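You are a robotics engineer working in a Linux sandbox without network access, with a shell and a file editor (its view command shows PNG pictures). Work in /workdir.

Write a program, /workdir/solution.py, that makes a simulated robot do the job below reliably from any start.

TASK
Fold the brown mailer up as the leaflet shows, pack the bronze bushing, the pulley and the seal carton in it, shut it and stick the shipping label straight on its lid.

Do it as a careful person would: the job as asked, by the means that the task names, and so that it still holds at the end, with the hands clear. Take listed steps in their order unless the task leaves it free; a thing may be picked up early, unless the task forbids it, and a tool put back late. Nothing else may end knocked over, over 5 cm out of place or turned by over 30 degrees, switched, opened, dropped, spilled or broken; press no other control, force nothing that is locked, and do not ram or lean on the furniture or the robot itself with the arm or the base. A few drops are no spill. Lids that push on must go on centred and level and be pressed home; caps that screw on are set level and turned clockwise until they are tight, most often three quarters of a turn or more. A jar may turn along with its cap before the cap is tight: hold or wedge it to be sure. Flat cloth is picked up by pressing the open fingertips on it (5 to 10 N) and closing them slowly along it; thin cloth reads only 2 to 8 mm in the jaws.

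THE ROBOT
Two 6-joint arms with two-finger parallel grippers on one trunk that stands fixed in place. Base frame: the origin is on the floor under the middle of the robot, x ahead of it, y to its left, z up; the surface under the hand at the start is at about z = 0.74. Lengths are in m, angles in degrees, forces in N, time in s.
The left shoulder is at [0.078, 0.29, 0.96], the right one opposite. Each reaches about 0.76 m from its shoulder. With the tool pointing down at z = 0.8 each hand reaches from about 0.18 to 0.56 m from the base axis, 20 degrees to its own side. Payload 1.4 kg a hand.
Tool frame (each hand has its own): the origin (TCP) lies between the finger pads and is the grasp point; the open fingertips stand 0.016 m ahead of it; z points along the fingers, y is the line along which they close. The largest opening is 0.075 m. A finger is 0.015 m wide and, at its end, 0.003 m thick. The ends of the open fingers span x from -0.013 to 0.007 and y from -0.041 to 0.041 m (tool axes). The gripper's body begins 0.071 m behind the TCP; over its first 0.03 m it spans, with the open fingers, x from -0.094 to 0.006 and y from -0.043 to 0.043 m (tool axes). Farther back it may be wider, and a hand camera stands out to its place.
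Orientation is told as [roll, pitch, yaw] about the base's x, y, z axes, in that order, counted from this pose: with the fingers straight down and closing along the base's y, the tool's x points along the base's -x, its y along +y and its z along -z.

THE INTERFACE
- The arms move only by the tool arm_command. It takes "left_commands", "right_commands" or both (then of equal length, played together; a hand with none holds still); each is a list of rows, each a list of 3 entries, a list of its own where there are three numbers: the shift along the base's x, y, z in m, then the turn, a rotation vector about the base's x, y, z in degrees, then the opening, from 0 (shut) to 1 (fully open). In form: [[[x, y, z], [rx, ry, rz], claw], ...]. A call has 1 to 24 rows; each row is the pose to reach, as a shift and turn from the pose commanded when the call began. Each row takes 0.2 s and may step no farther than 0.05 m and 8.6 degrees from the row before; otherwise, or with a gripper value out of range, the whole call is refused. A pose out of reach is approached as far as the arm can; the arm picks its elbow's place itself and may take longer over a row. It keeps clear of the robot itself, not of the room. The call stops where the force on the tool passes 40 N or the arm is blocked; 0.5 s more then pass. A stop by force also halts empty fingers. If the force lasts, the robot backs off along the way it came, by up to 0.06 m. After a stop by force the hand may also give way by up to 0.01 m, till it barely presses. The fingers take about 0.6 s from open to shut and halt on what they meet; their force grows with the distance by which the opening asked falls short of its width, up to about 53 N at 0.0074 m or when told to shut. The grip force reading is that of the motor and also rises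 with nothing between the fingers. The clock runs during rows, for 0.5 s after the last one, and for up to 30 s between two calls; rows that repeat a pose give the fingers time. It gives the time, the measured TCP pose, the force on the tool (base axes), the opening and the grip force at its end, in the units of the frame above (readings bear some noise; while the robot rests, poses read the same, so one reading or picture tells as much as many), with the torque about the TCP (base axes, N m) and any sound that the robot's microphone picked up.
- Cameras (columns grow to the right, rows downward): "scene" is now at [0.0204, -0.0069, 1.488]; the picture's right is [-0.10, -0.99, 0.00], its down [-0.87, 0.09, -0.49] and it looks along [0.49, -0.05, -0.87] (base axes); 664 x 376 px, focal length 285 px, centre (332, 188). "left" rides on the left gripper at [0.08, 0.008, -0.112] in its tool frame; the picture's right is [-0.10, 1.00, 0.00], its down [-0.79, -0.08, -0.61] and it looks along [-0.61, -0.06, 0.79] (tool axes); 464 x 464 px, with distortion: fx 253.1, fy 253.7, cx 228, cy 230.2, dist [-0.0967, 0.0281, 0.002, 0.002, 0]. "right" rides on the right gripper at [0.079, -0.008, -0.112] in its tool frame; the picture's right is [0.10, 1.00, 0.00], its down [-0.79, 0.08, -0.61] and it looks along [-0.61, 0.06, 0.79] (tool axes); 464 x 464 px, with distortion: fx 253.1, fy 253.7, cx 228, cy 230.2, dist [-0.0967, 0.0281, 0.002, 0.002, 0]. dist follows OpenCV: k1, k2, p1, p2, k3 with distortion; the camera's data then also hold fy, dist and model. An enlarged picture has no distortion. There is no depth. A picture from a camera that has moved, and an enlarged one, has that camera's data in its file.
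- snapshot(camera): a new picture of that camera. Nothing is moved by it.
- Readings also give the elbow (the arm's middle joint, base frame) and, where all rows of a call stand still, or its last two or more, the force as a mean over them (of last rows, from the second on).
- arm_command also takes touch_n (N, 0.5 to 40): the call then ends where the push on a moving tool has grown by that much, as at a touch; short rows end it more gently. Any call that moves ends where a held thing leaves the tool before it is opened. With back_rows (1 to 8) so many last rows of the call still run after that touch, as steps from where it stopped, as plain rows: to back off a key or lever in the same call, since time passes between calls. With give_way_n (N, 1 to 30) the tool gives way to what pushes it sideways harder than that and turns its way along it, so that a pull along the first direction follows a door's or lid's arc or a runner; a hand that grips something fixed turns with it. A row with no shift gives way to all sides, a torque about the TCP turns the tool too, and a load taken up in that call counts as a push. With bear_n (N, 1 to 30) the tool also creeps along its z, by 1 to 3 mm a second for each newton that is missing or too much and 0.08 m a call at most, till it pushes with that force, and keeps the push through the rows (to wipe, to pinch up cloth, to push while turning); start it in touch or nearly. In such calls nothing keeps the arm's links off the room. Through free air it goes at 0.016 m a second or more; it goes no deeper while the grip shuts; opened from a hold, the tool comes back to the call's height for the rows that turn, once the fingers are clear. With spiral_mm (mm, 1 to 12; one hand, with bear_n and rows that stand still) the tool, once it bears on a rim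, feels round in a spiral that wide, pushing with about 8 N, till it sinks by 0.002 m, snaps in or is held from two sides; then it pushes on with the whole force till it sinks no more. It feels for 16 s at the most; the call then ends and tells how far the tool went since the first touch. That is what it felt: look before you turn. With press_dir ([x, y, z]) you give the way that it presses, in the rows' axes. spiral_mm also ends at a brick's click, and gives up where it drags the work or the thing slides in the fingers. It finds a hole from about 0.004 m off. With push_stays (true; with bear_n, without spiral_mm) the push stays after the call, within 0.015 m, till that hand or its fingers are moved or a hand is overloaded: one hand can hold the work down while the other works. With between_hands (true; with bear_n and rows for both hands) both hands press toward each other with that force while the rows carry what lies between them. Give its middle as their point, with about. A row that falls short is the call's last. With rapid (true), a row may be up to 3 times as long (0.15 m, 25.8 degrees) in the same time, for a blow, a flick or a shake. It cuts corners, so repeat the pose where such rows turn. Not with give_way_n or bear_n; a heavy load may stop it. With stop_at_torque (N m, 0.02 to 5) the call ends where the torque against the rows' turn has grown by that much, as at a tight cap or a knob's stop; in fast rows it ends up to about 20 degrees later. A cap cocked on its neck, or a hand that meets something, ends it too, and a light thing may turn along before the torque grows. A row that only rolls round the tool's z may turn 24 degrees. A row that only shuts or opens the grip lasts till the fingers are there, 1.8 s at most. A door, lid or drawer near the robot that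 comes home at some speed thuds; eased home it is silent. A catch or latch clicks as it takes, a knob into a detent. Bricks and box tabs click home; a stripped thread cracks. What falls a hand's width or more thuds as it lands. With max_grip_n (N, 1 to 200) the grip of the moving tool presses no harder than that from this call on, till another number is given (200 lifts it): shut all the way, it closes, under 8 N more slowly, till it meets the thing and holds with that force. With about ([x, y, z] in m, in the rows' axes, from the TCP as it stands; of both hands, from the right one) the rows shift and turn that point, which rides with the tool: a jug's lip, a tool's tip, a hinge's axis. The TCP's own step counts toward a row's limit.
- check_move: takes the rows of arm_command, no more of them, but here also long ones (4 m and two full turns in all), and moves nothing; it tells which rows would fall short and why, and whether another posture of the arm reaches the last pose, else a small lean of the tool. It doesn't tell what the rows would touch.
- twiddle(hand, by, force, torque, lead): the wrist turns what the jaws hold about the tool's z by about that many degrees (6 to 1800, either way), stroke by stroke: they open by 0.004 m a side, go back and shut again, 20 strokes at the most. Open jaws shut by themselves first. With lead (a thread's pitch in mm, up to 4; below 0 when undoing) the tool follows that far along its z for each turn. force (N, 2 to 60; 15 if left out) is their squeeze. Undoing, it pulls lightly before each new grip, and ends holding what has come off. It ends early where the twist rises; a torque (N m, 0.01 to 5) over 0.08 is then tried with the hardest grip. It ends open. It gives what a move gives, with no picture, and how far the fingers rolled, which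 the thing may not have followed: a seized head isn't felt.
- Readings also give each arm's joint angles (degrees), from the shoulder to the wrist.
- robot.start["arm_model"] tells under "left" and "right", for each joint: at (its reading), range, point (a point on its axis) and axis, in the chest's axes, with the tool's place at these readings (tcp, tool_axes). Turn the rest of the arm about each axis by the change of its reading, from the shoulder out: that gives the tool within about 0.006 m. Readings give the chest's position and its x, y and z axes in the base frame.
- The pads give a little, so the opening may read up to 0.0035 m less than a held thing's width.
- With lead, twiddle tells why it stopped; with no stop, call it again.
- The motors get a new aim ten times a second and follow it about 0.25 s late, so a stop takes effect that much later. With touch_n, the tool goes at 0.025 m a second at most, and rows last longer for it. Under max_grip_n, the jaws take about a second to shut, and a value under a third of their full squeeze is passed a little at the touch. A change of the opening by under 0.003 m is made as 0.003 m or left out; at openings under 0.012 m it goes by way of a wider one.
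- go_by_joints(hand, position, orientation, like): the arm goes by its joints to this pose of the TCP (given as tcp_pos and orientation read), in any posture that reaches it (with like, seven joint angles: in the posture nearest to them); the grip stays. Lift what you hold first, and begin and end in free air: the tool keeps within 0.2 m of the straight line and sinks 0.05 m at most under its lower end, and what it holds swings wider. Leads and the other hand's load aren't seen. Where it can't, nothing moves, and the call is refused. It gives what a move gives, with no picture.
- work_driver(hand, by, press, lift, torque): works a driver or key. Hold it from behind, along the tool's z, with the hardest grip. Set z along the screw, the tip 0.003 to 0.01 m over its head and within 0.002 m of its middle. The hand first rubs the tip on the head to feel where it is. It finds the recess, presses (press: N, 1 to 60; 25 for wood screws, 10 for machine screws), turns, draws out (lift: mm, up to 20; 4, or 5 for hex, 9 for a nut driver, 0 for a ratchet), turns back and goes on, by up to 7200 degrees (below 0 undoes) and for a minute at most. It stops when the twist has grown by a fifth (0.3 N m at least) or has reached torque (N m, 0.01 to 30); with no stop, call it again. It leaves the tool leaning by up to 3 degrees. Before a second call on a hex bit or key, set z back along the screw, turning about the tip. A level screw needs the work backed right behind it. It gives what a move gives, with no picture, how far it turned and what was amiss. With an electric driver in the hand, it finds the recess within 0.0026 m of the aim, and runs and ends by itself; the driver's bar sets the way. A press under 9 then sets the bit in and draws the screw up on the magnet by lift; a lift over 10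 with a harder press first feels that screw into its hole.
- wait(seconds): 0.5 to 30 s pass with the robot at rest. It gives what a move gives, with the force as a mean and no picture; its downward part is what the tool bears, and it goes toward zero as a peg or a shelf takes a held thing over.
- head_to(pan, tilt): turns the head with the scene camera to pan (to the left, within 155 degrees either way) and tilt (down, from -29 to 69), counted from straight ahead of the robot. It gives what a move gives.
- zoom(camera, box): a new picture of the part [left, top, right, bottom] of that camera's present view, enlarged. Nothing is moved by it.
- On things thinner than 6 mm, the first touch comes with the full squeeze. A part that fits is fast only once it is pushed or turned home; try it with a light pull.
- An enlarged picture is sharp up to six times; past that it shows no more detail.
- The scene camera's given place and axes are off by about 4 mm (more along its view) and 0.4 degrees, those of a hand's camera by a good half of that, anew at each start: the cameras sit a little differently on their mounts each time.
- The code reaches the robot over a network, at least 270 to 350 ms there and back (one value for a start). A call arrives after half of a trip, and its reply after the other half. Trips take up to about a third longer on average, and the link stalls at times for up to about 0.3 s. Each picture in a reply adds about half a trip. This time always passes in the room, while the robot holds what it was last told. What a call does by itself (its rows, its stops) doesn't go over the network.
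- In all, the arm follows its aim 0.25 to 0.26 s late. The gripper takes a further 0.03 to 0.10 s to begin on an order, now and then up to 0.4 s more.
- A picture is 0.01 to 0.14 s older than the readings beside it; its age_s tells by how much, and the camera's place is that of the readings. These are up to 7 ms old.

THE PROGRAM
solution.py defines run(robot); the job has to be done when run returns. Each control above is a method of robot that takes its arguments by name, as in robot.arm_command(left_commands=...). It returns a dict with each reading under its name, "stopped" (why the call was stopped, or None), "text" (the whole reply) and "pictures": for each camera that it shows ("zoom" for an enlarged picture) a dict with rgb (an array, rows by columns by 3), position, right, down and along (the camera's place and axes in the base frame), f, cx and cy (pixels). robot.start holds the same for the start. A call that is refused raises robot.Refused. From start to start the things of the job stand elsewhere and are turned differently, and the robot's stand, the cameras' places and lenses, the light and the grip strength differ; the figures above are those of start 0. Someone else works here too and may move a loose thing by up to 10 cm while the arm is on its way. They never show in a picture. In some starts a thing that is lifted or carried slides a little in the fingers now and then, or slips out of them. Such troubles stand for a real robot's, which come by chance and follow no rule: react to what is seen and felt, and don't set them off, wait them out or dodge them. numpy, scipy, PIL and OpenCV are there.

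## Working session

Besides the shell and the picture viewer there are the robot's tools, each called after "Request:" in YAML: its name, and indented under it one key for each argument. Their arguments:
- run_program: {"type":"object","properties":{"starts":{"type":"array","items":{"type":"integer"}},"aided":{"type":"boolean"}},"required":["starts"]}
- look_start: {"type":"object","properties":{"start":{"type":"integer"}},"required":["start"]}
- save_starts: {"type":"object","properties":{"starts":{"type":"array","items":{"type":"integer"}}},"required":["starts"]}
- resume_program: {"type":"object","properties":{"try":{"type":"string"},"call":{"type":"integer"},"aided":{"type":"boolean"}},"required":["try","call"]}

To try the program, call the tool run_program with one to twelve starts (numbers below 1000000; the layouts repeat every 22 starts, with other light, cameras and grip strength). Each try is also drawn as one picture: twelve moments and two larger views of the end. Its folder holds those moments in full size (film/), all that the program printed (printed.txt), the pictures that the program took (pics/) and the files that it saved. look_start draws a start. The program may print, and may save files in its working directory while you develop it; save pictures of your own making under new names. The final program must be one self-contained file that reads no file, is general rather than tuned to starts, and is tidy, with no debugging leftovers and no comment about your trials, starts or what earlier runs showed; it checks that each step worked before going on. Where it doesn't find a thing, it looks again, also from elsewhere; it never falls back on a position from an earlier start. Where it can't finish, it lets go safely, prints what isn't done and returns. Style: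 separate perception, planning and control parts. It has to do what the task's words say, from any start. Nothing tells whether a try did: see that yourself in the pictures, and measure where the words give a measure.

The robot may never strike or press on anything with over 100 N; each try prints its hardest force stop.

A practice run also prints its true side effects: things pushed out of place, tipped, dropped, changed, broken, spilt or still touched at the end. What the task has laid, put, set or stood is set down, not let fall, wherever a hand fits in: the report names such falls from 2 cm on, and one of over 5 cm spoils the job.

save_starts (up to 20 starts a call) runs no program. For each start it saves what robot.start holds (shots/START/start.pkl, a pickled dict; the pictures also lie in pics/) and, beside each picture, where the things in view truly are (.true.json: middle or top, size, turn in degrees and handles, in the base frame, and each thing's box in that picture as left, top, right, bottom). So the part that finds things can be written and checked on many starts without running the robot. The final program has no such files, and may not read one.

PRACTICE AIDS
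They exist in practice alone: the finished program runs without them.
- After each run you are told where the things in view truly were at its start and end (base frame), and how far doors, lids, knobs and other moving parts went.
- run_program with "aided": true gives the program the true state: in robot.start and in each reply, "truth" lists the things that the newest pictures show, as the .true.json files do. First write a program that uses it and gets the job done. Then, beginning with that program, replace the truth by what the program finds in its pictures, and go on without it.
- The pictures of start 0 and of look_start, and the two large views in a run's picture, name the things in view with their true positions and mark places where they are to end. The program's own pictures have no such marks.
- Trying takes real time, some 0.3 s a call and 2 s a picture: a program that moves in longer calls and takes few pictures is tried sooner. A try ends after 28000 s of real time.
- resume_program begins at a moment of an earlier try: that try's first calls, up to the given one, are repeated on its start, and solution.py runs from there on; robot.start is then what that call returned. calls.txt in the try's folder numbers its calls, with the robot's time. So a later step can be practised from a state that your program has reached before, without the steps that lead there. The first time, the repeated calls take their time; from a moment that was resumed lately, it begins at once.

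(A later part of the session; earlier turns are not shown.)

Request:
run_program:
  starts: [0,1,2,3,4,5,6,7,8,9,10]
  aided: true

```text
start 0: the program ran to its end; ended at 122 s after 50 calls; force stops 0; side effects: none; picture: runs/087_start0/film.png
truly, at the start (base frame, m): brown mailer middle [0.463, -0.066, 0.741], turned -105.0 degrees; bronze bushing middle [0.603, 0.104, 0.749], turned 174.0 degrees; brown mailer inside top [0.467, -0.067, 0.743], turned -105.0 degrees; pulley middle [0.301, 0.223, 0.748], turned 62.0 degrees; seal carton middle [0.385, 0.219, 0.748], turned -57.0 degrees; shipping label middle [0.402, -0.423, 0.815], turned -96.0 degrees; brown mailer right front ear middle [0.355, -0.153, 0.741], turned to -0.0 degrees (shut 90.0, open 0.0); brown mailer right outer wall middle [0.43, -0.187, 0.741], turned to -0.0 degrees (shut 90.0, open 0.0); brown mailer right wall top middle [0.421, -0.22, 0.741], turned to -0.0 degrees (shut 90.0, open 0.0); brown mailer right inner wall middle [0.412, -0.253, 0.741], turned to -0.0 degrees (shut 90.0, open 0.0); brown mailer front wall middle [0.383, -0.044, 0.741], turned to 0.0 degrees (shut 90.0, open 0.0); brown mailer right back ear middle [0.512, -0.196, 0.741], turned to 0.0 degrees (shut 90.0, open 0.0); brown mailer back wall middle [0.543, -0.088, 0.741], turned to -0.0 degrees (shut 90.0, open 0.0); brown mailer left front ear middle [0.414, 0.064, 0.741], turned to -0.0 degrees (shut 90.0, open 0.0); brown mailer right lid wing middle [0.594, -0.21, 0.741], turned to 0.0 degrees (shut 90.0, open 0.0); label feeder middle [0.449, -0.428, 0.777], turned -96.0 degrees
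truly, at the end (base frame, m): brown mailer middle [0.463, -0.066, 0.741], turned -105.0 degrees; bronze bushing middle [0.603, 0.104, 0.749], turned 174.0 degrees; brown mailer inside top [0.467, -0.067, 0.743], turned -105.0 degrees; pulley middle [0.301, 0.223, 0.748], turned 62.0 degrees; seal carton middle [0.385, 0.219, 0.748], turned -57.0 degrees; shipping label middle [0.402, -0.423, 0.815], turned -96.0 degrees; label feeder middle [0.449, -0.428, 0.777], turned -96.0 degrees; brown mailer right inner wall middle [0.412, -0.253, 0.741], turned to -0.0 degrees (shut 90.0, open 0.0); brown mailer right wall top middle [0.421, -0.22, 0.741], turned to -0.0 degrees (shut 90.0, open 0.0); brown mailer right outer wall middle [0.43, -0.187, 0.741], turned to -0.0 degrees (shut 90.0, open 0.0); brown mailer right front ear middle [0.355, -0.153, 0.741], turned to -0.0 degrees (shut 90.0, open 0.0)
truly, parts that move: brown mailer right front ear turns from 90 (shut) to 0 (open) degrees: -0 at the start, -0 to -0 on the way, -0 at the end; brown mailer right outer wall turns from 90 (shut) to 0 (open) degrees: -0 at the start, -0 to -0 on the way, -0 at the end; brown mailer right wall top turns from 90 (shut) to 0 (open) degrees: -0 at the start, -0 to -0 on the way, -0 at the end; brown mailer right inner wall turns from 90 (shut) to 0 (open) degrees: -0 at the start, -0 to -0 on the way, -0 at the end; brown mailer front wall turns from 90 (shut) to 0 (open) degrees: 0 at the start, 0 to 0 on the way, 0 at the end; brown mailer right back ear turns from 90 (shut) to 0 (open) degrees: 0 at the start, 0 to 0 on the way, 0 at the end; brown mailer back wall turns from 90 (shut) to 0 (open) degrees: -0 at the start, -0 to -0 on the way, -0 at the end; brown mailer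 left front ear turns from 90 (shut) to 0 (open) degrees: -0 at the start, -0 to -0 on the way, -0 at the end

start 1: the program ran to its end; ended at 124 s after 49 calls; force stops 0; side effects: none; picture: runs/087_start1/film.png
truly, at the start (base frame, m): brown mailer middle [0.532, 0.1, 0.741], turned 131.0 degrees; bronze bushing middle [0.402, 0.443, 0.749], turned -126.0 degrees; brown mailer inside top [0.529, 0.097, 0.743], turned 131.0 degrees; pulley middle [0.413, 0.337, 0.748], turned 26.0 degrees; seal carton middle [0.616, 0.275, 0.748], turned -121.0 degrees; shipping label middle [0.575, -0.277, 0.815], turned -113.0 degrees; brown mailer right lid wing middle [0.339, 0.07, 0.741], turned to 0.0 degrees (shut 90.0, open 0.0); brown mailer tuck flap middle [0.351, -0.06, 0.741], turned to -0.0 degrees (shut 90.0, open 0.0); brown mailer lid middle [0.409, -0.009, 0.741], turned to -0.0 degrees (shut 90.0, open 0.0); brown mailer right back ear middle [0.396, 0.13, 0.741], turned to 0.0 degrees (shut 90.0, open 0.0); brown mailer back wall middle [0.47, 0.045, 0.741], turned to -0.0 degrees (shut 90.0, open 0.0); brown mailer right inner wall middle [0.404, 0.245, 0.741], turned to -0.0 degrees (shut 90.0, open 0.0); brown mailer left lid wing middle [0.478, -0.088, 0.741], turned to 0.0 degrees (shut 90.0, open 0.0); brown mailer right wall top middle [0.426, 0.22, 0.741], turned to -0.0 degrees (shut 90.0, open 0.0); brown mailer right outer wall middle [0.449, 0.194, 0.741], turned to -0.0 degrees (shut 90.0, open 0.0); brown mailer left back ear middle [0.545, -0.038, 0.741], turned to 0.0 degrees (shut 90.0, open 0.0)
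truly, at the end (base frame, m): brown mailer middle [0.532, 0.1, 0.741], turned 131.0 degrees; bronze bushing middle [0.402, 0.443, 0.749], turned -126.0 degrees; brown mailer inside top [0.529, 0.097, 0.743], turned 131.0 degrees; pulley middle [0.413, 0.337, 0.748], turned 26.0 degrees; seal carton middle [0.616, 0.275, 0.748], turned -121.0 degrees; shipping label middle [0.575, -0.277, 0.815], turned -113.0 degrees; brown mailer right inner wall middle [0.404, 0.245, 0.741], turned to -0.0 degrees (shut 90.0, open 0.0); brown mailer right wall top middle [0.426, 0.22, 0.741], turned to -0.0 degrees (shut 90.0, open 0.0); brown mailer right outer wall middle [0.449, 0.194, 0.741], turned to -0.0 degrees (shut 90.0, open 0.0); brown mailer right front ear middle [0.519, 0.238, 0.741], turned to -0.0 degrees (shut 90.0, open 0.0)
truly, parts that move: brown mailer right lid wing turns from 90 (shut) to 0 (open) degrees: 0 at the start, 0 to 0 on the way, 0 at the end; brown mailer tuck flap turns from 90 (shut) to 0 (open) degrees: -0 at the start, -0 to -0 on the way, -0 at the end; brown mailer lid turns from 90 (shut) to 0 (open) degrees: -0 at the start, -0 to -0 on the way, -0 at the end; brown mailer right back ear turns from 90 (shut) to 0 (open) degrees: 0 at the start, 0 to 0 on the way, 0 at the end; brown mailer back wall turns from 90 (shut) to 0 (open) degrees: -0 at the start, -0 to -0 on the way, -0 at the end; brown mailer right inner wall turns from 90 (shut) to 0 (open) degrees: -0 at the start, -0 to -0 on the way, -0 at the end; brown mailer left lid wing turns from 90 (shut) to 0 (open) degrees: 0 at the start, 0 to 0 on the way, 0 at the end; brown mailer right wall top turns from 90 (shut) to 0 (open) degrees: -0 at the start, -0 to -0 on the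 way, -0 at the end

start 2: the program ran to its end; ended at 119 s after 50 calls; force stops 0; side effects: none; picture: runs/087_start2/film.png
truly, at the start (base frame, m): brown mailer middle [0.478, 0.126, 0.741], turned -74.0 degrees; bronze bushing middle [0.454, 0.378, 0.749], turned 12.0 degrees; brown mailer inside top [0.482, 0.127, 0.743], turned -74.0 degrees; pulley middle [0.49, 0.513, 0.748], turned -51.0 degrees; seal carton middle [0.612, 0.481, 0.748], turned -83.0 degrees; shipping label middle [0.601, -0.25, 0.815], turned -85.0 degrees; brown mailer right front ear middle [0.431, -0.005, 0.741], turned to -0.0 degrees (shut 90.0, open 0.0); brown mailer front wall middle [0.399, 0.103, 0.741], turned to 0.0 degrees (shut 90.0, open 0.0); brown mailer left front ear middle [0.368, 0.211, 0.741], turned to -0.0 degrees (shut 90.0, open 0.0); brown mailer right outer wall middle [0.513, 0.006, 0.741], turned to -0.0 degrees (shut 90.0, open 0.0); brown mailer right wall top middle [0.523, -0.028, 0.741], turned to -0.0 degrees (shut 90.0, open 0.0); brown mailer right inner wall middle [0.532, -0.06, 0.741], turned to -0.0 degrees (shut 90.0, open 0.0); brown mailer left outer wall middle [0.443, 0.246, 0.741], turned to -0.0 degrees (shut 90.0, open 0.0); brown mailer right back ear middle [0.588, 0.04, 0.741], turned to 0.0 degrees (shut 90.0, open 0.0); brown mailer back wall middle [0.558, 0.149, 0.741], turned to -0.0 degrees (shut 90.0, open 0.0); brown mailer left wall top middle [0.434, 0.279, 0.741], turned to -0.0 degrees (shut 90.0, open 0.0)
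truly, at the end (base frame, m): brown mailer middle [0.478, 0.126, 0.741], turned -74.0 degrees; bronze bushing middle [0.454, 0.378, 0.749], turned 12.0 degrees; brown mailer inside top [0.482, 0.127, 0.743], turned -74.0 degrees; pulley middle [0.49, 0.513, 0.748], turned -51.0 degrees; seal carton middle [0.612, 0.481, 0.748], turned -83.0 degrees; shipping label middle [0.601, -0.25, 0.815], turned -85.0 degrees; brown mailer left inner wall middle [0.424, 0.312, 0.741], turned to -0.0 degrees (shut 90.0, open 0.0); brown mailer left wall top middle [0.434, 0.279, 0.741], turned to -0.0 degrees (shut 90.0, open 0.0); brown mailer left front ear middle [0.368, 0.211, 0.741], turned to -0.0 degrees (shut 90.0, open 0.0); brown mailer left outer wall middle [0.443, 0.246, 0.741], turned to -0.0 degrees (shut 90.0, open 0.0); brown mailer left back ear middle [0.525, 0.257, 0.741], turned to 0.0 degrees (shut 90.0, open 0.0)
truly, parts that move: brown mailer right front ear turns from 90 (shut) to 0 (open) degrees: -0 at the start, -0 to -0 on the way, -0 at the end; brown mailer front wall turns from 90 (shut) to 0 (open) degrees: 0 at the start, 0 to 0 on the way, 0 at the end; brown mailer left front ear turns from 90 (shut) to 0 (open) degrees: -0 at the start, -0 to -0 on the way, -0 at the end; brown mailer right outer wall turns from 90 (shut) to 0 (open) degrees: -0 at the start, -0 to -0 on the way, -0 at the end; brown mailer right wall top turns from 90 (shut) to 0 (open) degrees: -0 at the start, -0 to -0 on the way, -0 at the end; brown mailer right inner wall turns from 90 (shut) to 0 (open) degrees: -0 at the start, -0 to -0 on the way, -0 at the end; brown mailer left outer wall turns from 90 (shut) to 0 (open) degrees: -0 at the start, -0 to -0 on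 the way, -0 at the end; brown mailer right back ear turns from 90 (shut) to 0 (open) degrees: 0 at the start, 0 to 0 on the way, 0 at the end

start 3: the program ran to its end; ended at 118 s after 49 calls; force stops 0; side effects: none; picture: runs/087_start3/film.png
truly, at the start (base frame, m): brown mailer middle [0.338, -0.002, 0.741], turned -105.0 degrees; bronze bushing middle [0.548, 0.393, 0.749], turned -131.0 degrees; brown mailer inside top [0.342, -0.003, 0.743], turned -105.0 degrees; pulley middle [0.503, 0.249, 0.748], turned -151.0 degrees; seal carton middle [0.418, 0.375, 0.748], turned 86.0 degrees; shipping label middle [0.408, -0.379, 0.815], turned -92.0 degrees; brown mailer right front ear middle [0.23, -0.089, 0.741], turned to -0.0 degrees (shut 90.0, open 0.0); brown mailer right outer wall middle [0.305, -0.122, 0.741], turned to -0.0 degrees (shut 90.0, open 0.0); brown mailer front wall middle [0.258, 0.02, 0.741], turned to 0.0 degrees (shut 90.0, open 0.0); brown mailer right wall top middle [0.296, -0.156, 0.741], turned to -0.0 degrees (shut 90.0, open 0.0); brown mailer right inner wall middle [0.287, -0.188, 0.741], turned to -0.0 degrees (shut 90.0, open 0.0); brown mailer right back ear middle [0.387, -0.132, 0.741], turned to 0.0 degrees (shut 90.0, open 0.0); brown mailer back wall middle [0.418, -0.023, 0.741], turned to -0.0 degrees (shut 90.0, open 0.0); brown mailer left inner wall middle [0.389, 0.185, 0.741], turned to -0.0 degrees (shut 90.0, open 0.0); brown mailer left wall top middle [0.38, 0.153, 0.741], turned to -0.0 degrees (shut 90.0, open 0.0); brown mailer left front ear middle [0.289, 0.129, 0.741], turned to -0.0 degrees (shut 90.0, open 0.0)
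truly, at the end (base frame, m): brown mailer middle [0.338, -0.002, 0.741], turned -105.0 degrees; bronze bushing middle [0.548, 0.393, 0.749], turned -131.0 degrees; brown mailer inside top [0.342, -0.003, 0.743], turned -105.0 degrees; pulley middle [0.503, 0.249, 0.748], turned -151.0 degrees; seal carton middle [0.418, 0.375, 0.748], turned 86.0 degrees; shipping label middle [0.408, -0.379, 0.815], turned -92.0 degrees; label feeder middle [0.456, -0.38, 0.777], turned -92.0 degrees; brown mailer right inner wall middle [0.287, -0.188, 0.741], turned to -0.0 degrees (shut 90.0, open 0.0); brown mailer left inner wall middle [0.389, 0.185, 0.741], turned to -0.0 degrees (shut 90.0, open 0.0); brown mailer right wall top middle [0.296, -0.156, 0.741], turned to -0.0 degrees (shut 90.0, open 0.0); brown mailer left wall top middle [0.38, 0.153, 0.741], turned to -0.0 degrees (shut 90.0, open 0.0); brown mailer left front ear middle [0.289, 0.129, 0.741], turned to -0.0 degrees (shut 90.0, open 0.0); brown mailer right outer wall middle [0.305, -0.122, 0.741], turned to -0.0 degrees (shut 90.0, open 0.0)
truly, parts that move: brown mailer right front ear turns from 90 (shut) to 0 (open) degrees: -0 at the start, -0 to -0 on the way, -0 at the end; brown mailer right outer wall turns from 90 (shut) to 0 (open) degrees: -0 at the start, -0 to -0 on the way, -0 at the end; brown mailer front wall turns from 90 (shut) to 0 (open) degrees: 0 at the start, 0 to 0 on the way, 0 at the end; brown mailer right wall top turns from 90 (shut) to 0 (open) degrees: -0 at the start, -0 to -0 on the way, -0 at the end; brown mailer right inner wall turns from 90 (shut) to 0 (open) degrees: -0 at the start, -0 to -0 on the way, -0 at the end; brown mailer right back ear turns from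 90 (shut) to 0 (open) degrees: 0 at the start, 0 to 0 on the way, 0 at the end; brown mailer back wall turns from 90 (shut) to 0 (open) degrees: -0 at the start, -0 to -0 on the way, -0 at the end; brown mailer left inner wall turns from 90 (shut) to 0 (open) degrees: -0 at the start, -0 to -0 on the way, -0 at the end

start 4: the program ran to its end; ended at 118 s after 48 calls; force stops 0; side effects: none; picture: runs/087_start4/film.png
truly, at the start (base frame, m): brown mailer middle [0.361, 0.098, 0.741], turned -127.0 degrees; bronze bushing middle [0.416, 0.391, 0.749], turned 8.0 degrees; brown mailer inside top [0.364, 0.095, 0.743], turned -127.0 degrees; pulley middle [0.605, 0.334, 0.748], turned 37.0 degrees; seal carton middle [0.317, 0.54, 0.748], turned 86.0 degrees; shipping label middle [0.507, -0.196, 0.815], turned -69.0 degrees; brown mailer left front ear middle [0.363, 0.236, 0.741], turned to -0.0 degrees (shut 90.0, open 0.0); label feeder middle [0.551, -0.179, 0.777], turned -69.0 degrees; brown mailer left wall top middle [0.456, 0.226, 0.741], turned to -0.0 degrees (shut 90.0, open 0.0); brown mailer left inner wall middle [0.477, 0.253, 0.741], turned to -0.0 degrees (shut 90.0, open 0.0); brown mailer left outer wall middle [0.435, 0.198, 0.741], turned to -0.0 degrees (shut 90.0, open 0.0); brown mailer front wall middle [0.294, 0.147, 0.741], turned to 0.0 degrees (shut 90.0, open 0.0); brown mailer right lid wing middle [0.429, -0.085, 0.741], turned to 0.0 degrees (shut 90.0, open 0.0); brown mailer right inner wall middle [0.245, -0.058, 0.741], turned to -0.0 degrees (shut 90.0, open 0.0); brown mailer right back ear middle [0.359, -0.041, 0.741], turned to 0.0 degrees (shut 90.0, open 0.0); brown mailer right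 wall top middle [0.265, -0.031, 0.741], turned to -0.0 degrees (shut 90.0, open 0.0)
truly, at the end (base frame, m): brown mailer middle [0.361, 0.098, 0.741], turned -127.0 degrees; bronze bushing middle [0.416, 0.391, 0.749], turned 8.0 degrees; brown mailer inside top [0.364, 0.095, 0.743], turned -127.0 degrees; pulley middle [0.605, 0.334, 0.748], turned 37.0 degrees; seal carton middle [0.317, 0.54, 0.748], turned 86.0 degrees; shipping label middle [0.507, -0.196, 0.815], turned -69.0 degrees; brown mailer left front ear middle [0.363, 0.236, 0.741], turned to -0.0 degrees (shut 90.0, open 0.0); brown mailer left inner wall middle [0.477, 0.253, 0.741], turned to -0.0 degrees (shut 90.0, open 0.0); brown mailer left wall top middle [0.456, 0.226, 0.741], turned to -0.0 degrees (shut 90.0, open 0.0); brown mailer left outer wall middle [0.435, 0.198, 0.741], turned to -0.0 degrees (shut 90.0, open 0.0); brown mailer front wall middle [0.294, 0.147, 0.741], turned to 0.0 degrees (shut 90.0, open 0.0)
truly, parts that move: brown mailer left front ear turns from 90 (shut) to 0 (open) degrees: -0 at the start, -0 to -0 on the way, -0 at the end; brown mailer left wall top turns from 90 (shut) to 0 (open) degrees: -0 at the start, -0 to -0 on the way, -0 at the end; brown mailer left inner wall turns from 90 (shut) to 0 (open) degrees: -0 at the start, -0 to -0 on the way, -0 at the end; brown mailer left outer wall turns from 90 (shut) to 0 (open) degrees: -0 at the start, -0 to -0 on the way, -0 at the end; brown mailer front wall turns from 90 (shut) to 0 (open) degrees: 0 at the start, 0 to 0 on the way, 0 at the end; brown mailer right lid wing turns from 90 (shut) to 0 (open) degrees: 0 at the start, 0 to 0 on the way, 0 at the end; brown mailer right inner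 wall turns from 90 (shut) to 0 (open) degrees: -0 at the start, -0 to -0 on the way, -0 at the end; brown mailer right back ear turns from 90 (shut) to 0 (open) degrees: 0 at the start, 0 to 0 on the way, 0 at the end

start 5: the program ran to its end; ended at 114 s after 48 calls; force stops 0; side effects: none; picture: runs/087_start5/film.png
truly, at the start (base frame, m): brown mailer middle [0.353, 0.16, 0.741], turned -91.0 degrees; bronze bushing middle [0.293, 0.471, 0.749], turned 61.0 degrees; brown mailer inside top [0.357, 0.16, 0.743], turned -91.0 degrees; pulley middle [0.457, 0.446, 0.748], turned 45.0 degrees; seal carton middle [0.604, 0.357, 0.748], turned 109.0 degrees; shipping label middle [0.375, -0.267, 0.815], turned -94.0 degrees; label feeder middle [0.423, -0.27, 0.777], turned -94.0 degrees; brown mailer left front ear middle [0.274, 0.275, 0.741], turned to -0.0 degrees (shut 90.0, open 0.0); brown mailer left outer wall middle [0.356, 0.285, 0.741], turned to -0.0 degrees (shut 90.0, open 0.0); brown mailer left wall top middle [0.357, 0.32, 0.741], turned to -0.0 degrees (shut 90.0, open 0.0); brown mailer left inner wall middle [0.358, 0.354, 0.741], turned to -0.0 degrees (shut 90.0, open 0.0); brown mailer front wall middle [0.27, 0.162, 0.741], turned to 0.0 degrees (shut 90.0, open 0.0); brown mailer left back ear middle [0.437, 0.271, 0.741], turned to 0.0 degrees (shut 90.0, open 0.0); brown mailer back wall middle [0.436, 0.158, 0.741], turned to -0.0 degrees (shut 90.0, open 0.0); brown mailer right front ear middle [0.269, 0.05, 0.741], turned to -0.0 degrees (shut 90.0, open 0.0); brown mailer left lid wing middle [0.52, 0.261, 0.741], turned to 0.0 degrees (shut 90.0, open 0.0)
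truly, at the end (base frame, m): brown mailer middle [0.353, 0.16, 0.741], turned -91.0 degrees; bronze bushing middle [0.293, 0.471, 0.749], turned 61.0 degrees; brown mailer inside top [0.357, 0.16, 0.743], turned -91.0 degrees; pulley middle [0.457, 0.446, 0.748], turned 45.0 degrees; seal carton middle [0.604, 0.357, 0.748], turned 109.0 degrees; shipping label middle [0.375, -0.267, 0.815], turned -94.0 degrees; brown mailer left inner wall middle [0.358, 0.354, 0.741], turned to -0.0 degrees (shut 90.0, open 0.0); brown mailer left wall top middle [0.357, 0.32, 0.741], turned to -0.0 degrees (shut 90.0, open 0.0); brown mailer left front ear middle [0.274, 0.275, 0.741], turned to -0.0 degrees (shut 90.0, open 0.0); brown mailer left outer wall middle [0.356, 0.285, 0.741], turned to -0.0 degrees (shut 90.0, open 0.0); label feeder middle [0.423, -0.27, 0.777], turned -94.0 degrees; brown mailer left back ear middle [0.437, 0.271, 0.741], turned to 0.0 degrees (shut 90.0, open 0.0); brown mailer front wall middle [0.27, 0.162, 0.741], turned to 0.0 degrees (shut 90.0, open 0.0); brown mailer left lid wing middle [0.52, 0.261, 0.741], turned to 0.0 degrees (shut 90.0, open 0.0); brown mailer back wall middle [0.436, 0.158, 0.741], turned to -0.0 degrees (shut 90.0, open 0.0)
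truly, parts that move: brown mailer left front ear turns from 90 (shut) to 0 (open) degrees: -0 at the start, -0 to -0 on the way, -0 at the end; brown mailer left outer wall turns from 90 (shut) to 0 (open) degrees: -0 at the start, -0 to -0 on the way, -0 at the end; brown mailer left wall top turns from 90 (shut) to 0 (open) degrees: -0 at the start, -0 to -0 on the way, -0 at the end; brown mailer left inner wall turns from 90 (shut) to 0 (open) degrees: -0 at the start, -0 to -0 on the way, -0 at the end; brown mailer front wall turns from 90 (shut) to 0 (open) degrees: 0 at the start, 0 to 0 on the way, 0 at the end; brown mailer left back ear turns from 90 (shut) to 0 (open) degrees: 0 at the start, 0 to 0 on the way, 0 at the end; brown mailer back wall turns from 90 (shut) to 0 (open) degrees: -0 at the start, -0 to -0 on the way, -0 at the end; brown mailer right front ear turns from 90 (shut) to 0 (open) degrees: -0 at the start, -0 to -0 on the way, -0 at the end

start 6: the program ran to its end; ended at 116 s after 47 calls; force stops 0; side effects: none; picture: runs/087_start6/film.png
truly, at the start (base frame, m): brown mailer middle [0.545, 0.021, 0.741], turned 80.0 degrees; bronze bushing middle [0.336, 0.26, 0.749], turned -6.0 degrees; brown mailer inside top [0.541, 0.022, 0.743], turned 80.0 degrees; pulley middle [0.624, 0.361, 0.748], turned 3.0 degrees; seal carton middle [0.437, 0.252, 0.748], turned 59.0 degrees; shipping label middle [0.448, -0.389, 0.815], turned -59.0 degrees; brown mailer right lid wing middle [0.401, 0.153, 0.741], turned to 0.0 degrees (shut 90.0, open 0.0); brown mailer left lid wing middle [0.365, -0.054, 0.741], turned to 0.0 degrees (shut 90.0, open 0.0); brown mailer tuck flap middle [0.307, 0.063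, 0.741], turned to -0.0 degrees (shut 90.0, open 0.0); brown mailer left back ear middle [0.446, -0.076, 0.741], turned to 0.0 degrees (shut 90.0, open 0.0); brown mailer lid middle [0.383, 0.049, 0.741], turned to -0.0 degrees (shut 90.0, open 0.0); brown mailer right back ear middle [0.484, 0.146, 0.741], turned to 0.0 degrees (shut 90.0, open 0.0); brown mailer back wall middle [0.463, 0.036, 0.741], turned to -0.0 degrees (shut 90.0, open 0.0); brown mailer left wall top middle [0.518, -0.136, 0.741], turned to -0.0 degrees (shut 90.0, open 0.0); brown mailer left inner wall middle [0.512, -0.17, 0.741], turned to -0.0 degrees (shut 90.0, open 0.0); brown mailer left outer wall middle [0.524, -0.102, 0.741], turned to -0.0 degrees (shut 90.0, open 0.0)
truly, at the end (base frame, m): brown mailer middle [0.545, 0.021, 0.741], turned 80.0 degrees; bronze bushing middle [0.336, 0.26, 0.749], turned -6.0 degrees; brown mailer inside top [0.541, 0.022, 0.743], turned 80.0 degrees; pulley middle [0.624, 0.361, 0.748], turned 3.0 degrees; seal carton middle [0.437, 0.252, 0.748], turned 59.0 degrees; shipping label middle [0.448, -0.389, 0.815], turned -59.0 degrees; label feeder middle [0.489, -0.365, 0.777], turned -59.0 degrees; brown mailer right lid wing middle [0.401, 0.153, 0.741], turned to 0.0 degrees (shut 90.0, open 0.0)
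truly, parts that move: brown mailer right lid wing turns from 90 (shut) to 0 (open) degrees: 0 at the start, 0 to 0 on the way, 0 at the end; brown mailer left lid wing turns from 90 (shut) to 0 (open) degrees: 0 at the start, 0 to 0 on the way, 0 at the end; brown mailer tuck flap turns from 90 (shut) to 0 (open) degrees: -0 at the start, -0 to -0 on the way, -0 at the end; brown mailer left back ear turns from 90 (shut) to 0 (open) degrees: 0 at the start, 0 to 0 on the way, 0 at the end; brown mailer lid turns from 90 (shut) to 0 (open) degrees: -0 at the start, -0 to -0 on the way, -0 at the end; brown mailer right back ear turns from 90 (shut) to 0 (open) degrees: 0 at the start, 0 to 0 on the way, 0 at the end; brown mailer back wall turns from 90 (shut) to 0 (open) degrees: -0 at the start, -0 to -0 on the way, -0 at the end; brown mailer left wall top turns from 90 (shut) to 0 (open) degrees: -0 at the start, -0 to -0 on the way, -0 at the end

start 7: the program ran to its end; ended at 127 s after 50 calls; force stops 0; side effects: none; picture: runs/087_start7/film.png
truly, at the start (base frame, m): brown mailer middle [0.376, -0.055, 0.742], turned -75.0 degrees; bronze bushing middle [0.508, 0.3, 0.749], turned -97.0 degrees; brown mailer inside top [0.38, -0.054, 0.743], turned -75.0 degrees; pulley middle [0.475, 0.395, 0.748], turned 72.0 degrees; seal carton middle [0.588, 0.158, 0.748], turned 143.0 degrees; shipping label middle [0.365, -0.341, 0.815], turned -98.0 degrees; brown mailer front wall middle [0.296, -0.077, 0.742], turned to -0.0 degrees (shut 90.0, open 0.0); brown mailer right front ear middle [0.326, -0.185, 0.742], turned to -0.0 degrees (shut 90.0, open 0.0); brown mailer right outer wall middle [0.408, -0.176, 0.742], turned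 to 0.0 degrees (shut 90.0, open 0.0); brown mailer left front ear middle [0.268, 0.032, 0.742], turned to -0.0 degrees (shut 90.0, open 0.0); brown mailer back wall middle [0.456, -0.034, 0.741], turned to 0.0 degrees (shut 90.0, open 0.0); brown mailer left outer wall middle [0.344, 0.065, 0.742], turned to -0.0 degrees (shut 90.0, open 0.0); brown mailer right wall top middle [0.417, -0.21, 0.742], turned to -0.0 degrees (shut 90.0, open 0.0); brown mailer right back ear middle [0.484, -0.143, 0.741], turned to 0.0 degrees (shut 90.0, open 0.0); brown mailer right inner wall middle [0.426, -0.243, 0.742], turned to -0.0 degrees (shut 90.0, open 0.0); brown mailer left wall top middle [0.335, 0.099, 0.742], turned to 0.0 degrees (shut 90.0, open 0.0)
truly, at the end (base frame, m): brown mailer middle [0.376, -0.055, 0.742], turned -75.0 degrees; bronze bushing middle [0.508, 0.3, 0.749], turned -97.0 degrees; brown mailer inside top [0.38, -0.054, 0.743], turned -75.0 degrees; pulley middle [0.475, 0.395, 0.748], turned 72.0 degrees; seal carton middle [0.588, 0.158, 0.748], turned 143.0 degrees; shipping label middle [0.365, -0.341, 0.815], turned -98.0 degrees; label feeder middle [0.412, -0.348, 0.777], turned -98.0 degrees; brown mailer right inner wall middle [0.426, -0.243, 0.742], turned to -0.0 degrees (shut 90.0, open 0.0); brown mailer right front ear middle [0.326, -0.185, 0.742], turned to -0.0 degrees (shut 90.0, open 0.0); brown mailer right wall top middle [0.417, -0.21, 0.742], turned to -0.0 degrees (shut 90.0, open 0.0); brown mailer right outer wall middle [0.408, -0.176, 0.742], turned to 0.0 degrees (shut 90.0, open 0.0); brown mailer left inner wall middle [0.326, 0.132, 0.742], turned to 0.0 degrees (shut 90.0, open 0.0)
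truly, parts that move: brown mailer front wall turns from 90 (shut) to 0 (open) degrees: -0 at the start, -0 to -0 on the way, -0 at the end; brown mailer right front ear turns from 90 (shut) to 0 (open) degrees: -0 at the start, -0 to -0 on the way, -0 at the end; brown mailer right outer wall turns from 90 (shut) to 0 (open) degrees: 0 at the start, 0 to 0 on the way, 0 at the end; brown mailer left front ear turns from 90 (shut) to 0 (open) degrees: -0 at the start, -0 to -0 on the way, -0 at the end; brown mailer back wall turns from 90 (shut) to 0 (open) degrees: 0 at the start, 0 to 0 on the way, 0 at the end; brown mailer left outer wall turns from 90 (shut) to 0 (open) degrees: -0 at the start, -0 to -0 on the way, -0 at the end; brown mailer right wall top turns from 90 (shut) to 0 (open) degrees: -0 at the start, -0 to -0 on the way, -0 at the end; brown mailer right back ear turns from 90 (shut) to 0 (open) degrees: 0 at the start, 0 to 0 on the way, 0 at the end

start 8: the program ran to its end; ended at 125 s after 51 calls; force stops 0; side effects: none; picture: runs/087_start8/film.png
truly, at the start (base frame, m): brown mailer middle [0.4, 0.042, 0.741], turned -87.0 degrees; bronze bushing middle [0.482, 0.263, 0.749], turned 91.0 degrees; brown mailer inside top [0.404, 0.042, 0.743], turned -87.0 degrees; pulley middle [0.33, 0.369, 0.748], turned -67.0 degrees; seal carton middle [0.436, 0.342, 0.748], turned 1.0 degrees; shipping label middle [0.414, -0.281, 0.815], turned -88.0 degrees; brown mailer left inner wall middle [0.388, 0.235, 0.741], turned to -0.0 degrees (shut 90.0, open 0.0); brown mailer left wall top middle [0.39, 0.201, 0.741], turned to -0.0 degrees (shut 90.0, open 0.0); brown mailer left front ear middle [0.312,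 0.149, 0.741], turned to -0.0 degrees (shut 90.0, open 0.0); brown mailer left outer wall middle [0.392, 0.166, 0.741], turned to -0.0 degrees (shut 90.0, open 0.0); brown mailer right front ear middle [0.325, -0.076, 0.741], turned to -0.0 degrees (shut 90.0, open 0.0); brown mailer front wall middle [0.317, 0.037, 0.741], turned to 0.0 degrees (shut 90.0, open 0.0); brown mailer right outer wall middle [0.407, -0.083, 0.741], turned to -0.0 degrees (shut 90.0, open 0.0); brown mailer left back ear middle [0.475, 0.159, 0.741], turned to 0.0 degrees (shut 90.0, open 0.0); brown mailer right wall top middle [0.409, -0.118, 0.741], turned to -0.0 degrees (shut 90.0, open 0.0); brown mailer right inner wall middle [0.411, -0.152, 0.741], turned to -0.0 degrees (shut 90.0, open 0.0)
truly, at the end (base frame, m): brown mailer middle [0.4, 0.042, 0.741], turned -87.0 degrees; bronze bushing middle [0.482, 0.263, 0.749], turned 91.0 degrees; brown mailer inside top [0.404, 0.042, 0.743], turned -87.0 degrees; pulley middle [0.33, 0.369, 0.748], turned -67.0 degrees; seal carton middle [0.436, 0.342, 0.748], turned 1.0 degrees; shipping label middle [0.414, -0.281, 0.815], turned -88.0 degrees; label feeder middle [0.461, -0.28, 0.777], turned -88.0 degrees; brown mailer left inner wall middle [0.388, 0.235, 0.741], turned to -0.0 degrees (shut 90.0, open 0.0); brown mailer left wall top middle [0.39, 0.201, 0.741], turned to -0.0 degrees (shut 90.0, open 0.0); brown mailer left front ear middle [0.312, 0.149, 0.741], turned to -0.0 degrees (shut 90.0, open 0.0); brown mailer left outer wall middle [0.392, 0.166, 0.741], turned to -0.0 degrees (shut 90.0, open 0.0); brown mailer right inner wall middle [0.411, -0.152, 0.741], turned to -0.0 degrees (shut 90.0, open 0.0)
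truly, parts that move: brown mailer left inner wall turns from 90 (shut) to 0 (open) degrees: -0 at the start, -0 to -0 on the way, -0 at the end; brown mailer left wall top turns from 90 (shut) to 0 (open) degrees: -0 at the start, -0 to -0 on the way, -0 at the end; brown mailer left front ear turns from 90 (shut) to 0 (open) degrees: -0 at the start, -0 to -0 on the way, -0 at the end; brown mailer left outer wall turns from 90 (shut) to 0 (open) degrees: -0 at the start, -0 to -0 on the way, -0 at the end; brown mailer right front ear turns from 90 (shut) to 0 (open) degrees: -0 at the start, -0 to -0 on the way, -0 at the end; brown mailer front wall turns from 90 (shut) to 0 (open) degrees: 0 at the start, 0 to 0 on the way, 0 at the end; brown mailer right outer wall turns from 90 (shut) to 0 (open) degrees: -0 at the start, -0 to -0 on the way, -0 at the end; brown mailer left back ear turns from 90 (shut) to 0 (open) degrees: 0 at the start, 0 to 0 on the way, 0 at the end

start 9: the program ran to its end; ended at 120 s after 48 calls; force stops 0; side effects: none; picture: runs/087_start9/film.png
truly, at the start (base frame, m): brown mailer middle [0.39, -0.023, 0.741], turned -106.0 degrees; bronze bushing middle [0.387, 0.231, 0.749], turned 57.0 degrees; brown mailer inside top [0.394, -0.024, 0.743], turned -106.0 degrees; pulley middle [0.388, 0.328, 0.748], turned -35.0 degrees; seal carton middle [0.594, 0.126, 0.748], turned -97.0 degrees; shipping label middle [0.584, -0.354, 0.815], turned -116.0 degrees; brown mailer right front ear middle [0.28, -0.108, 0.741], turned to -0.0 degrees (shut 90.0, open 0.0); brown mailer right outer wall middle [0.355, -0.143, 0.741], turned to -0.0 degrees (shut 90.0, open 0.0); brown mailer right wall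 top middle [0.345, -0.177, 0.741], turned to -0.0 degrees (shut 90.0, open 0.0); brown mailer right inner wall middle [0.336, -0.209, 0.741], turned to -0.0 degrees (shut 90.0, open 0.0); brown mailer left front ear middle [0.344, 0.108, 0.741], turned to -0.0 degrees (shut 90.0, open 0.0); brown mailer left inner wall middle [0.445, 0.163, 0.741], turned to -0.0 degrees (shut 90.0, open 0.0); brown mailer left wall top middle [0.435, 0.13, 0.741], turned to -0.0 degrees (shut 90.0, open 0.0); brown mailer right back ear middle [0.437, -0.154, 0.741], turned to 0.0 degrees (shut 90.0, open 0.0); brown mailer front wall middle [0.311, 0.0, 0.741], turned to 0.0 degrees (shut 90.0, open 0.0); brown mailer left outer wall middle [0.425, 0.097, 0.741], turned to -0.0 degrees (shut 90.0, open 0.0)
truly, at the end (base frame, m): brown mailer middle [0.39, -0.023, 0.741], turned -106.0 degrees; bronze bushing middle [0.387, 0.231, 0.749], turned 57.0 degrees; brown mailer inside top [0.394, -0.024, 0.743], turned -106.0 degrees; pulley middle [0.388, 0.328, 0.748], turned -35.0 degrees; seal carton middle [0.594, 0.126, 0.748], turned -97.0 degrees; shipping label middle [0.584, -0.354, 0.815], turned -116.0 degrees; brown mailer right inner wall middle [0.336, -0.209, 0.741], turned to -0.0 degrees (shut 90.0, open 0.0); brown mailer right wall top middle [0.345, -0.177, 0.741], turned to -0.0 degrees (shut 90.0, open 0.0); label feeder middle [0.628, -0.375, 0.777], turned -116.0 degrees; brown mailer right outer wall middle [0.355, -0.143, 0.741], turned to -0.0 degrees (shut 90.0, open 0.0); brown mailer left inner wall middle [0.445, 0.163, 0.741], turned to -0.0 degrees (shut 90.0, open 0.0); brown mailer right back ear middle [0.437, -0.154, 0.741], turned to 0.0 degrees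 (shut 90.0, open 0.0)
truly, parts that move: brown mailer right front ear turns from 90 (shut) to 0 (open) degrees: -0 at the start, -0 to -0 on the way, -0 at the end; brown mailer right outer wall turns from 90 (shut) to 0 (open) degrees: -0 at the start, -0 to -0 on the way, -0 at the end; brown mailer right wall top turns from 90 (shut) to 0 (open) degrees: -0 at the start, -0 to -0 on the way, -0 at the end; brown mailer right inner wall turns from 90 (shut) to 0 (open) degrees: -0 at the start, -0 to -0 on the way, -0 at the end; brown mailer left front ear turns from 90 (shut) to 0 (open) degrees: -0 at the start, -0 to -0 on the way, -0 at the end; brown mailer left inner wall turns from 90 (shut) to 0 (open) degrees: -0 at the start, -0 to -0 on the way, -0 at the end; brown mailer left wall top turns from 90 (shut) to 0 (open) degrees: -0 at the start, -0 to -0 on the way, -0 at the end; brown mailer right back ear turns from 90 (shut) to 0 (open) degrees: 0 at the start, 0 to 0 on the way, 0 at the end

start 10: the program ran to its end; ended at 120 s after 51 calls; force stops 0; side effects: none; picture: runs/087_start10/film.png
truly, at the start (base frame, m): brown mailer middle [0.492, 0.094, 0.741], turned -76.0 degrees; bronze bushing middle [0.465, 0.484, 0.749], turned 74.0 degrees; brown mailer inside top [0.496, 0.095, 0.743], turned -76.0 degrees; pulley middle [0.456, 0.389, 0.748], turned -90.0 degrees; seal carton middle [0.572, 0.316, 0.748], turned 110.0 degrees; brown mailer right front ear middle [0.441, -0.036, 0.741], turned to -0.0 degrees (shut 90.0, open 0.0); brown mailer front wall middle [0.412, 0.073, 0.741], turned to 0.0 degrees (shut 90.0, open 0.0); brown mailer left front ear middle [0.385, 0.182, 0.741], turned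 to -0.0 degrees (shut 90.0, open 0.0); brown mailer right outer wall middle [0.523, -0.028, 0.741], turned to -0.0 degrees (shut 90.0, open 0.0); brown mailer right wall top middle [0.532, -0.061, 0.741], turned to -0.0 degrees (shut 90.0, open 0.0); brown mailer right inner wall middle [0.54, -0.094, 0.741], turned to -0.0 degrees (shut 90.0, open 0.0); brown mailer left outer wall middle [0.461, 0.215, 0.741], turned to -0.0 degrees (shut 90.0, open 0.0); brown mailer right back ear middle [0.599, 0.005, 0.741], turned to 0.0 degrees (shut 90.0, open 0.0); brown mailer left wall top middle [0.453, 0.248, 0.741], turned to -0.0 degrees (shut 90.0, open 0.0); brown mailer back wall middle [0.573, 0.114, 0.741], turned to -0.0 degrees (shut 90.0, open 0.0); brown mailer left inner wall middle [0.444, 0.281, 0.741], turned to -0.0 degrees (shut 90.0, open 0.0)
truly, at the end (base frame, m): brown mailer middle [0.492, 0.094, 0.741], turned -76.0 degrees; bronze bushing middle [0.465, 0.484, 0.749], turned 74.0 degrees; brown mailer inside top [0.496, 0.095, 0.743], turned -76.0 degrees; pulley middle [0.456, 0.389, 0.748], turned -90.0 degrees; seal carton middle [0.572, 0.316, 0.748], turned 110.0 degrees; shipping label middle [0.572, -0.244, 0.815], turned -80.0 degrees; brown mailer left inner wall middle [0.444, 0.281, 0.741], turned to -0.0 degrees (shut 90.0, open 0.0); brown mailer left wall top middle [0.453, 0.248, 0.741], turned to -0.0 degrees (shut 90.0, open 0.0); brown mailer left front ear middle [0.385, 0.182, 0.741], turned to -0.0 degrees (shut 90.0, open 0.0); brown mailer left outer wall middle [0.461, 0.215, 0.741], turned to -0.0 degrees (shut 90.0, open 0.0)
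truly, parts that move: brown mailer right front ear turns from 90 (shut) to 0 (open) degrees: -0 at the start, -0 to -0 on the way, -0 at the end; brown mailer front wall turns from 90 (shut) to 0 (open) degrees: 0 at the start, 0 to 0 on the way, 0 at the end; brown mailer left front ear turns from 90 (shut) to 0 (open) degrees: -0 at the start, -0 to -0 on the way, -0 at the end; brown mailer right outer wall turns from 90 (shut) to 0 (open) degrees: -0 at the start, -0 to -0 on the way, -0 at the end; brown mailer right wall top turns from 90 (shut) to 0 (open) degrees: -0 at the start, -0 to -0 on the way, -0 at the end; brown mailer right inner wall turns from 90 (shut) to 0 (open) degrees: -0 at the start, -0 to -0 on the way, -0 at the end; brown mailer left outer wall turns from 90 (shut) to 0 (open) degrees: -0 at the start, -0 to -0 on the way, -0 at the end; brown mailer right back ear turns from 90 (shut) to 0 (open) degrees: 0 at the start, 0 to 0 on the way, 0 at the end
```

```bash
cd /workdir && ls runs | tail -15 && wc -l src/* dev/*.py && for s in 0 1 2; do echo "== $s"; cat runs/087_start$s/log.txt | cut -c1-220 | head -40; done
```

```text
086_start12
086_start15
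086_start19
086_start4
087_start0
087_start1
087_start10
087_start2
087_start3
087_start4
087_start5
087_start6
087_start7
087_start8
087_start9
   250 src/10_base.py
   164 src/20_arm.py
   180 src/30_belief.py
   199 src/35_edges.py
   126 src/37_shape.py
   114 src/40_things.py
   277 src/50_rig.py
   125 src/55_eyes.py
   190 src/60_plans.py
   207 src/62_strokes.py
   388 src/64_folds.py
    99 src/66_hands.py
   511 src/70_steps.py
    35 dev/dry.py
     9 dev/fake.py
    23 dev/fric.py
    19 dev/gview.py
    43 dev/kin.py
     9 dev/lags.py
    29 dev/lay.py
    11 dev/layouts.py
    11 dev/mk.py
    48 dev/model.py
    20 dev/mont.py
    13 dev/off.py
    17 dev/reach_items.py
    21 dev/reach_label.py
    14 dev/rect.py
    13 dev/t1.py
    14 dev/tops.py
   114 dev/wrap.py
  3293 total
== 0
#0 == finding the mailer, the parts and the label (0 s)
table 0.270 0.750 (463,-66,-105)
#43 spot shipping label p15 (399,-425,-96) q0.98 true (402,-423,815,-96) tilt 0
#45 spot seal carton p17 (383,221,-57) q0.90 true (385,219,748,-57) tilt 0
#47 spot pulley p19 (299,226,-93) q0.93 true (301,223,748,62) tilt 0
#49 spot bronze bushing p21 (601,105,-76) q0.95 true (603,104,749,174) tilt 0
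#50 look p22 1s (463,-66,-105) d(-2,1,-0)  
FINISHED
calls 50 real 81 s
== 1
#0 == finding the mailer, the parts and the label (0 s)
table 0.315 0.790 (532,100,131)
#42 spot shipping label p15 (578,-273,-112) q0.99 true (575,-277,815,-113) tilt 0
#44 spot seal carton p17 (612,281,58) q0.88 true (616,275,748,-121) tilt 0
#46 spot pulley p19 (407,343,-48) q0.94 true (413,337,748,26) tilt 0
#48 spot bronze bushing p21 (395,447,-74) q0.92 true (402,443,749,-126) tilt 0
#49 look p22 1s (532,100,131) d(-2,6,1)  
FINISHED
calls 49 real 80 s
== 2
#0 == finding the mailer, the parts and the label (0 s)
table 0.360 0.860 (478,126,-74)
#41 spot shipping label p15 (600,-251,-85) q0.99 true (601,-250,815,-85) tilt 0
#43 spot seal carton p17 (606,482,-82) q0.83 true (612,481,748,-83) tilt 0
#45 spot pulley p19 (485,514,-46) q0.94 true (490,513,748,-51) tilt 0
#47 spot bronze bushing p21 (448,378,-64) q0.90 true (454,378,749,12) tilt 0
#50 look p24 3s (478,126,-74) d(-4,-0,0)  
FINISHED
calls 50 real 81 s
```

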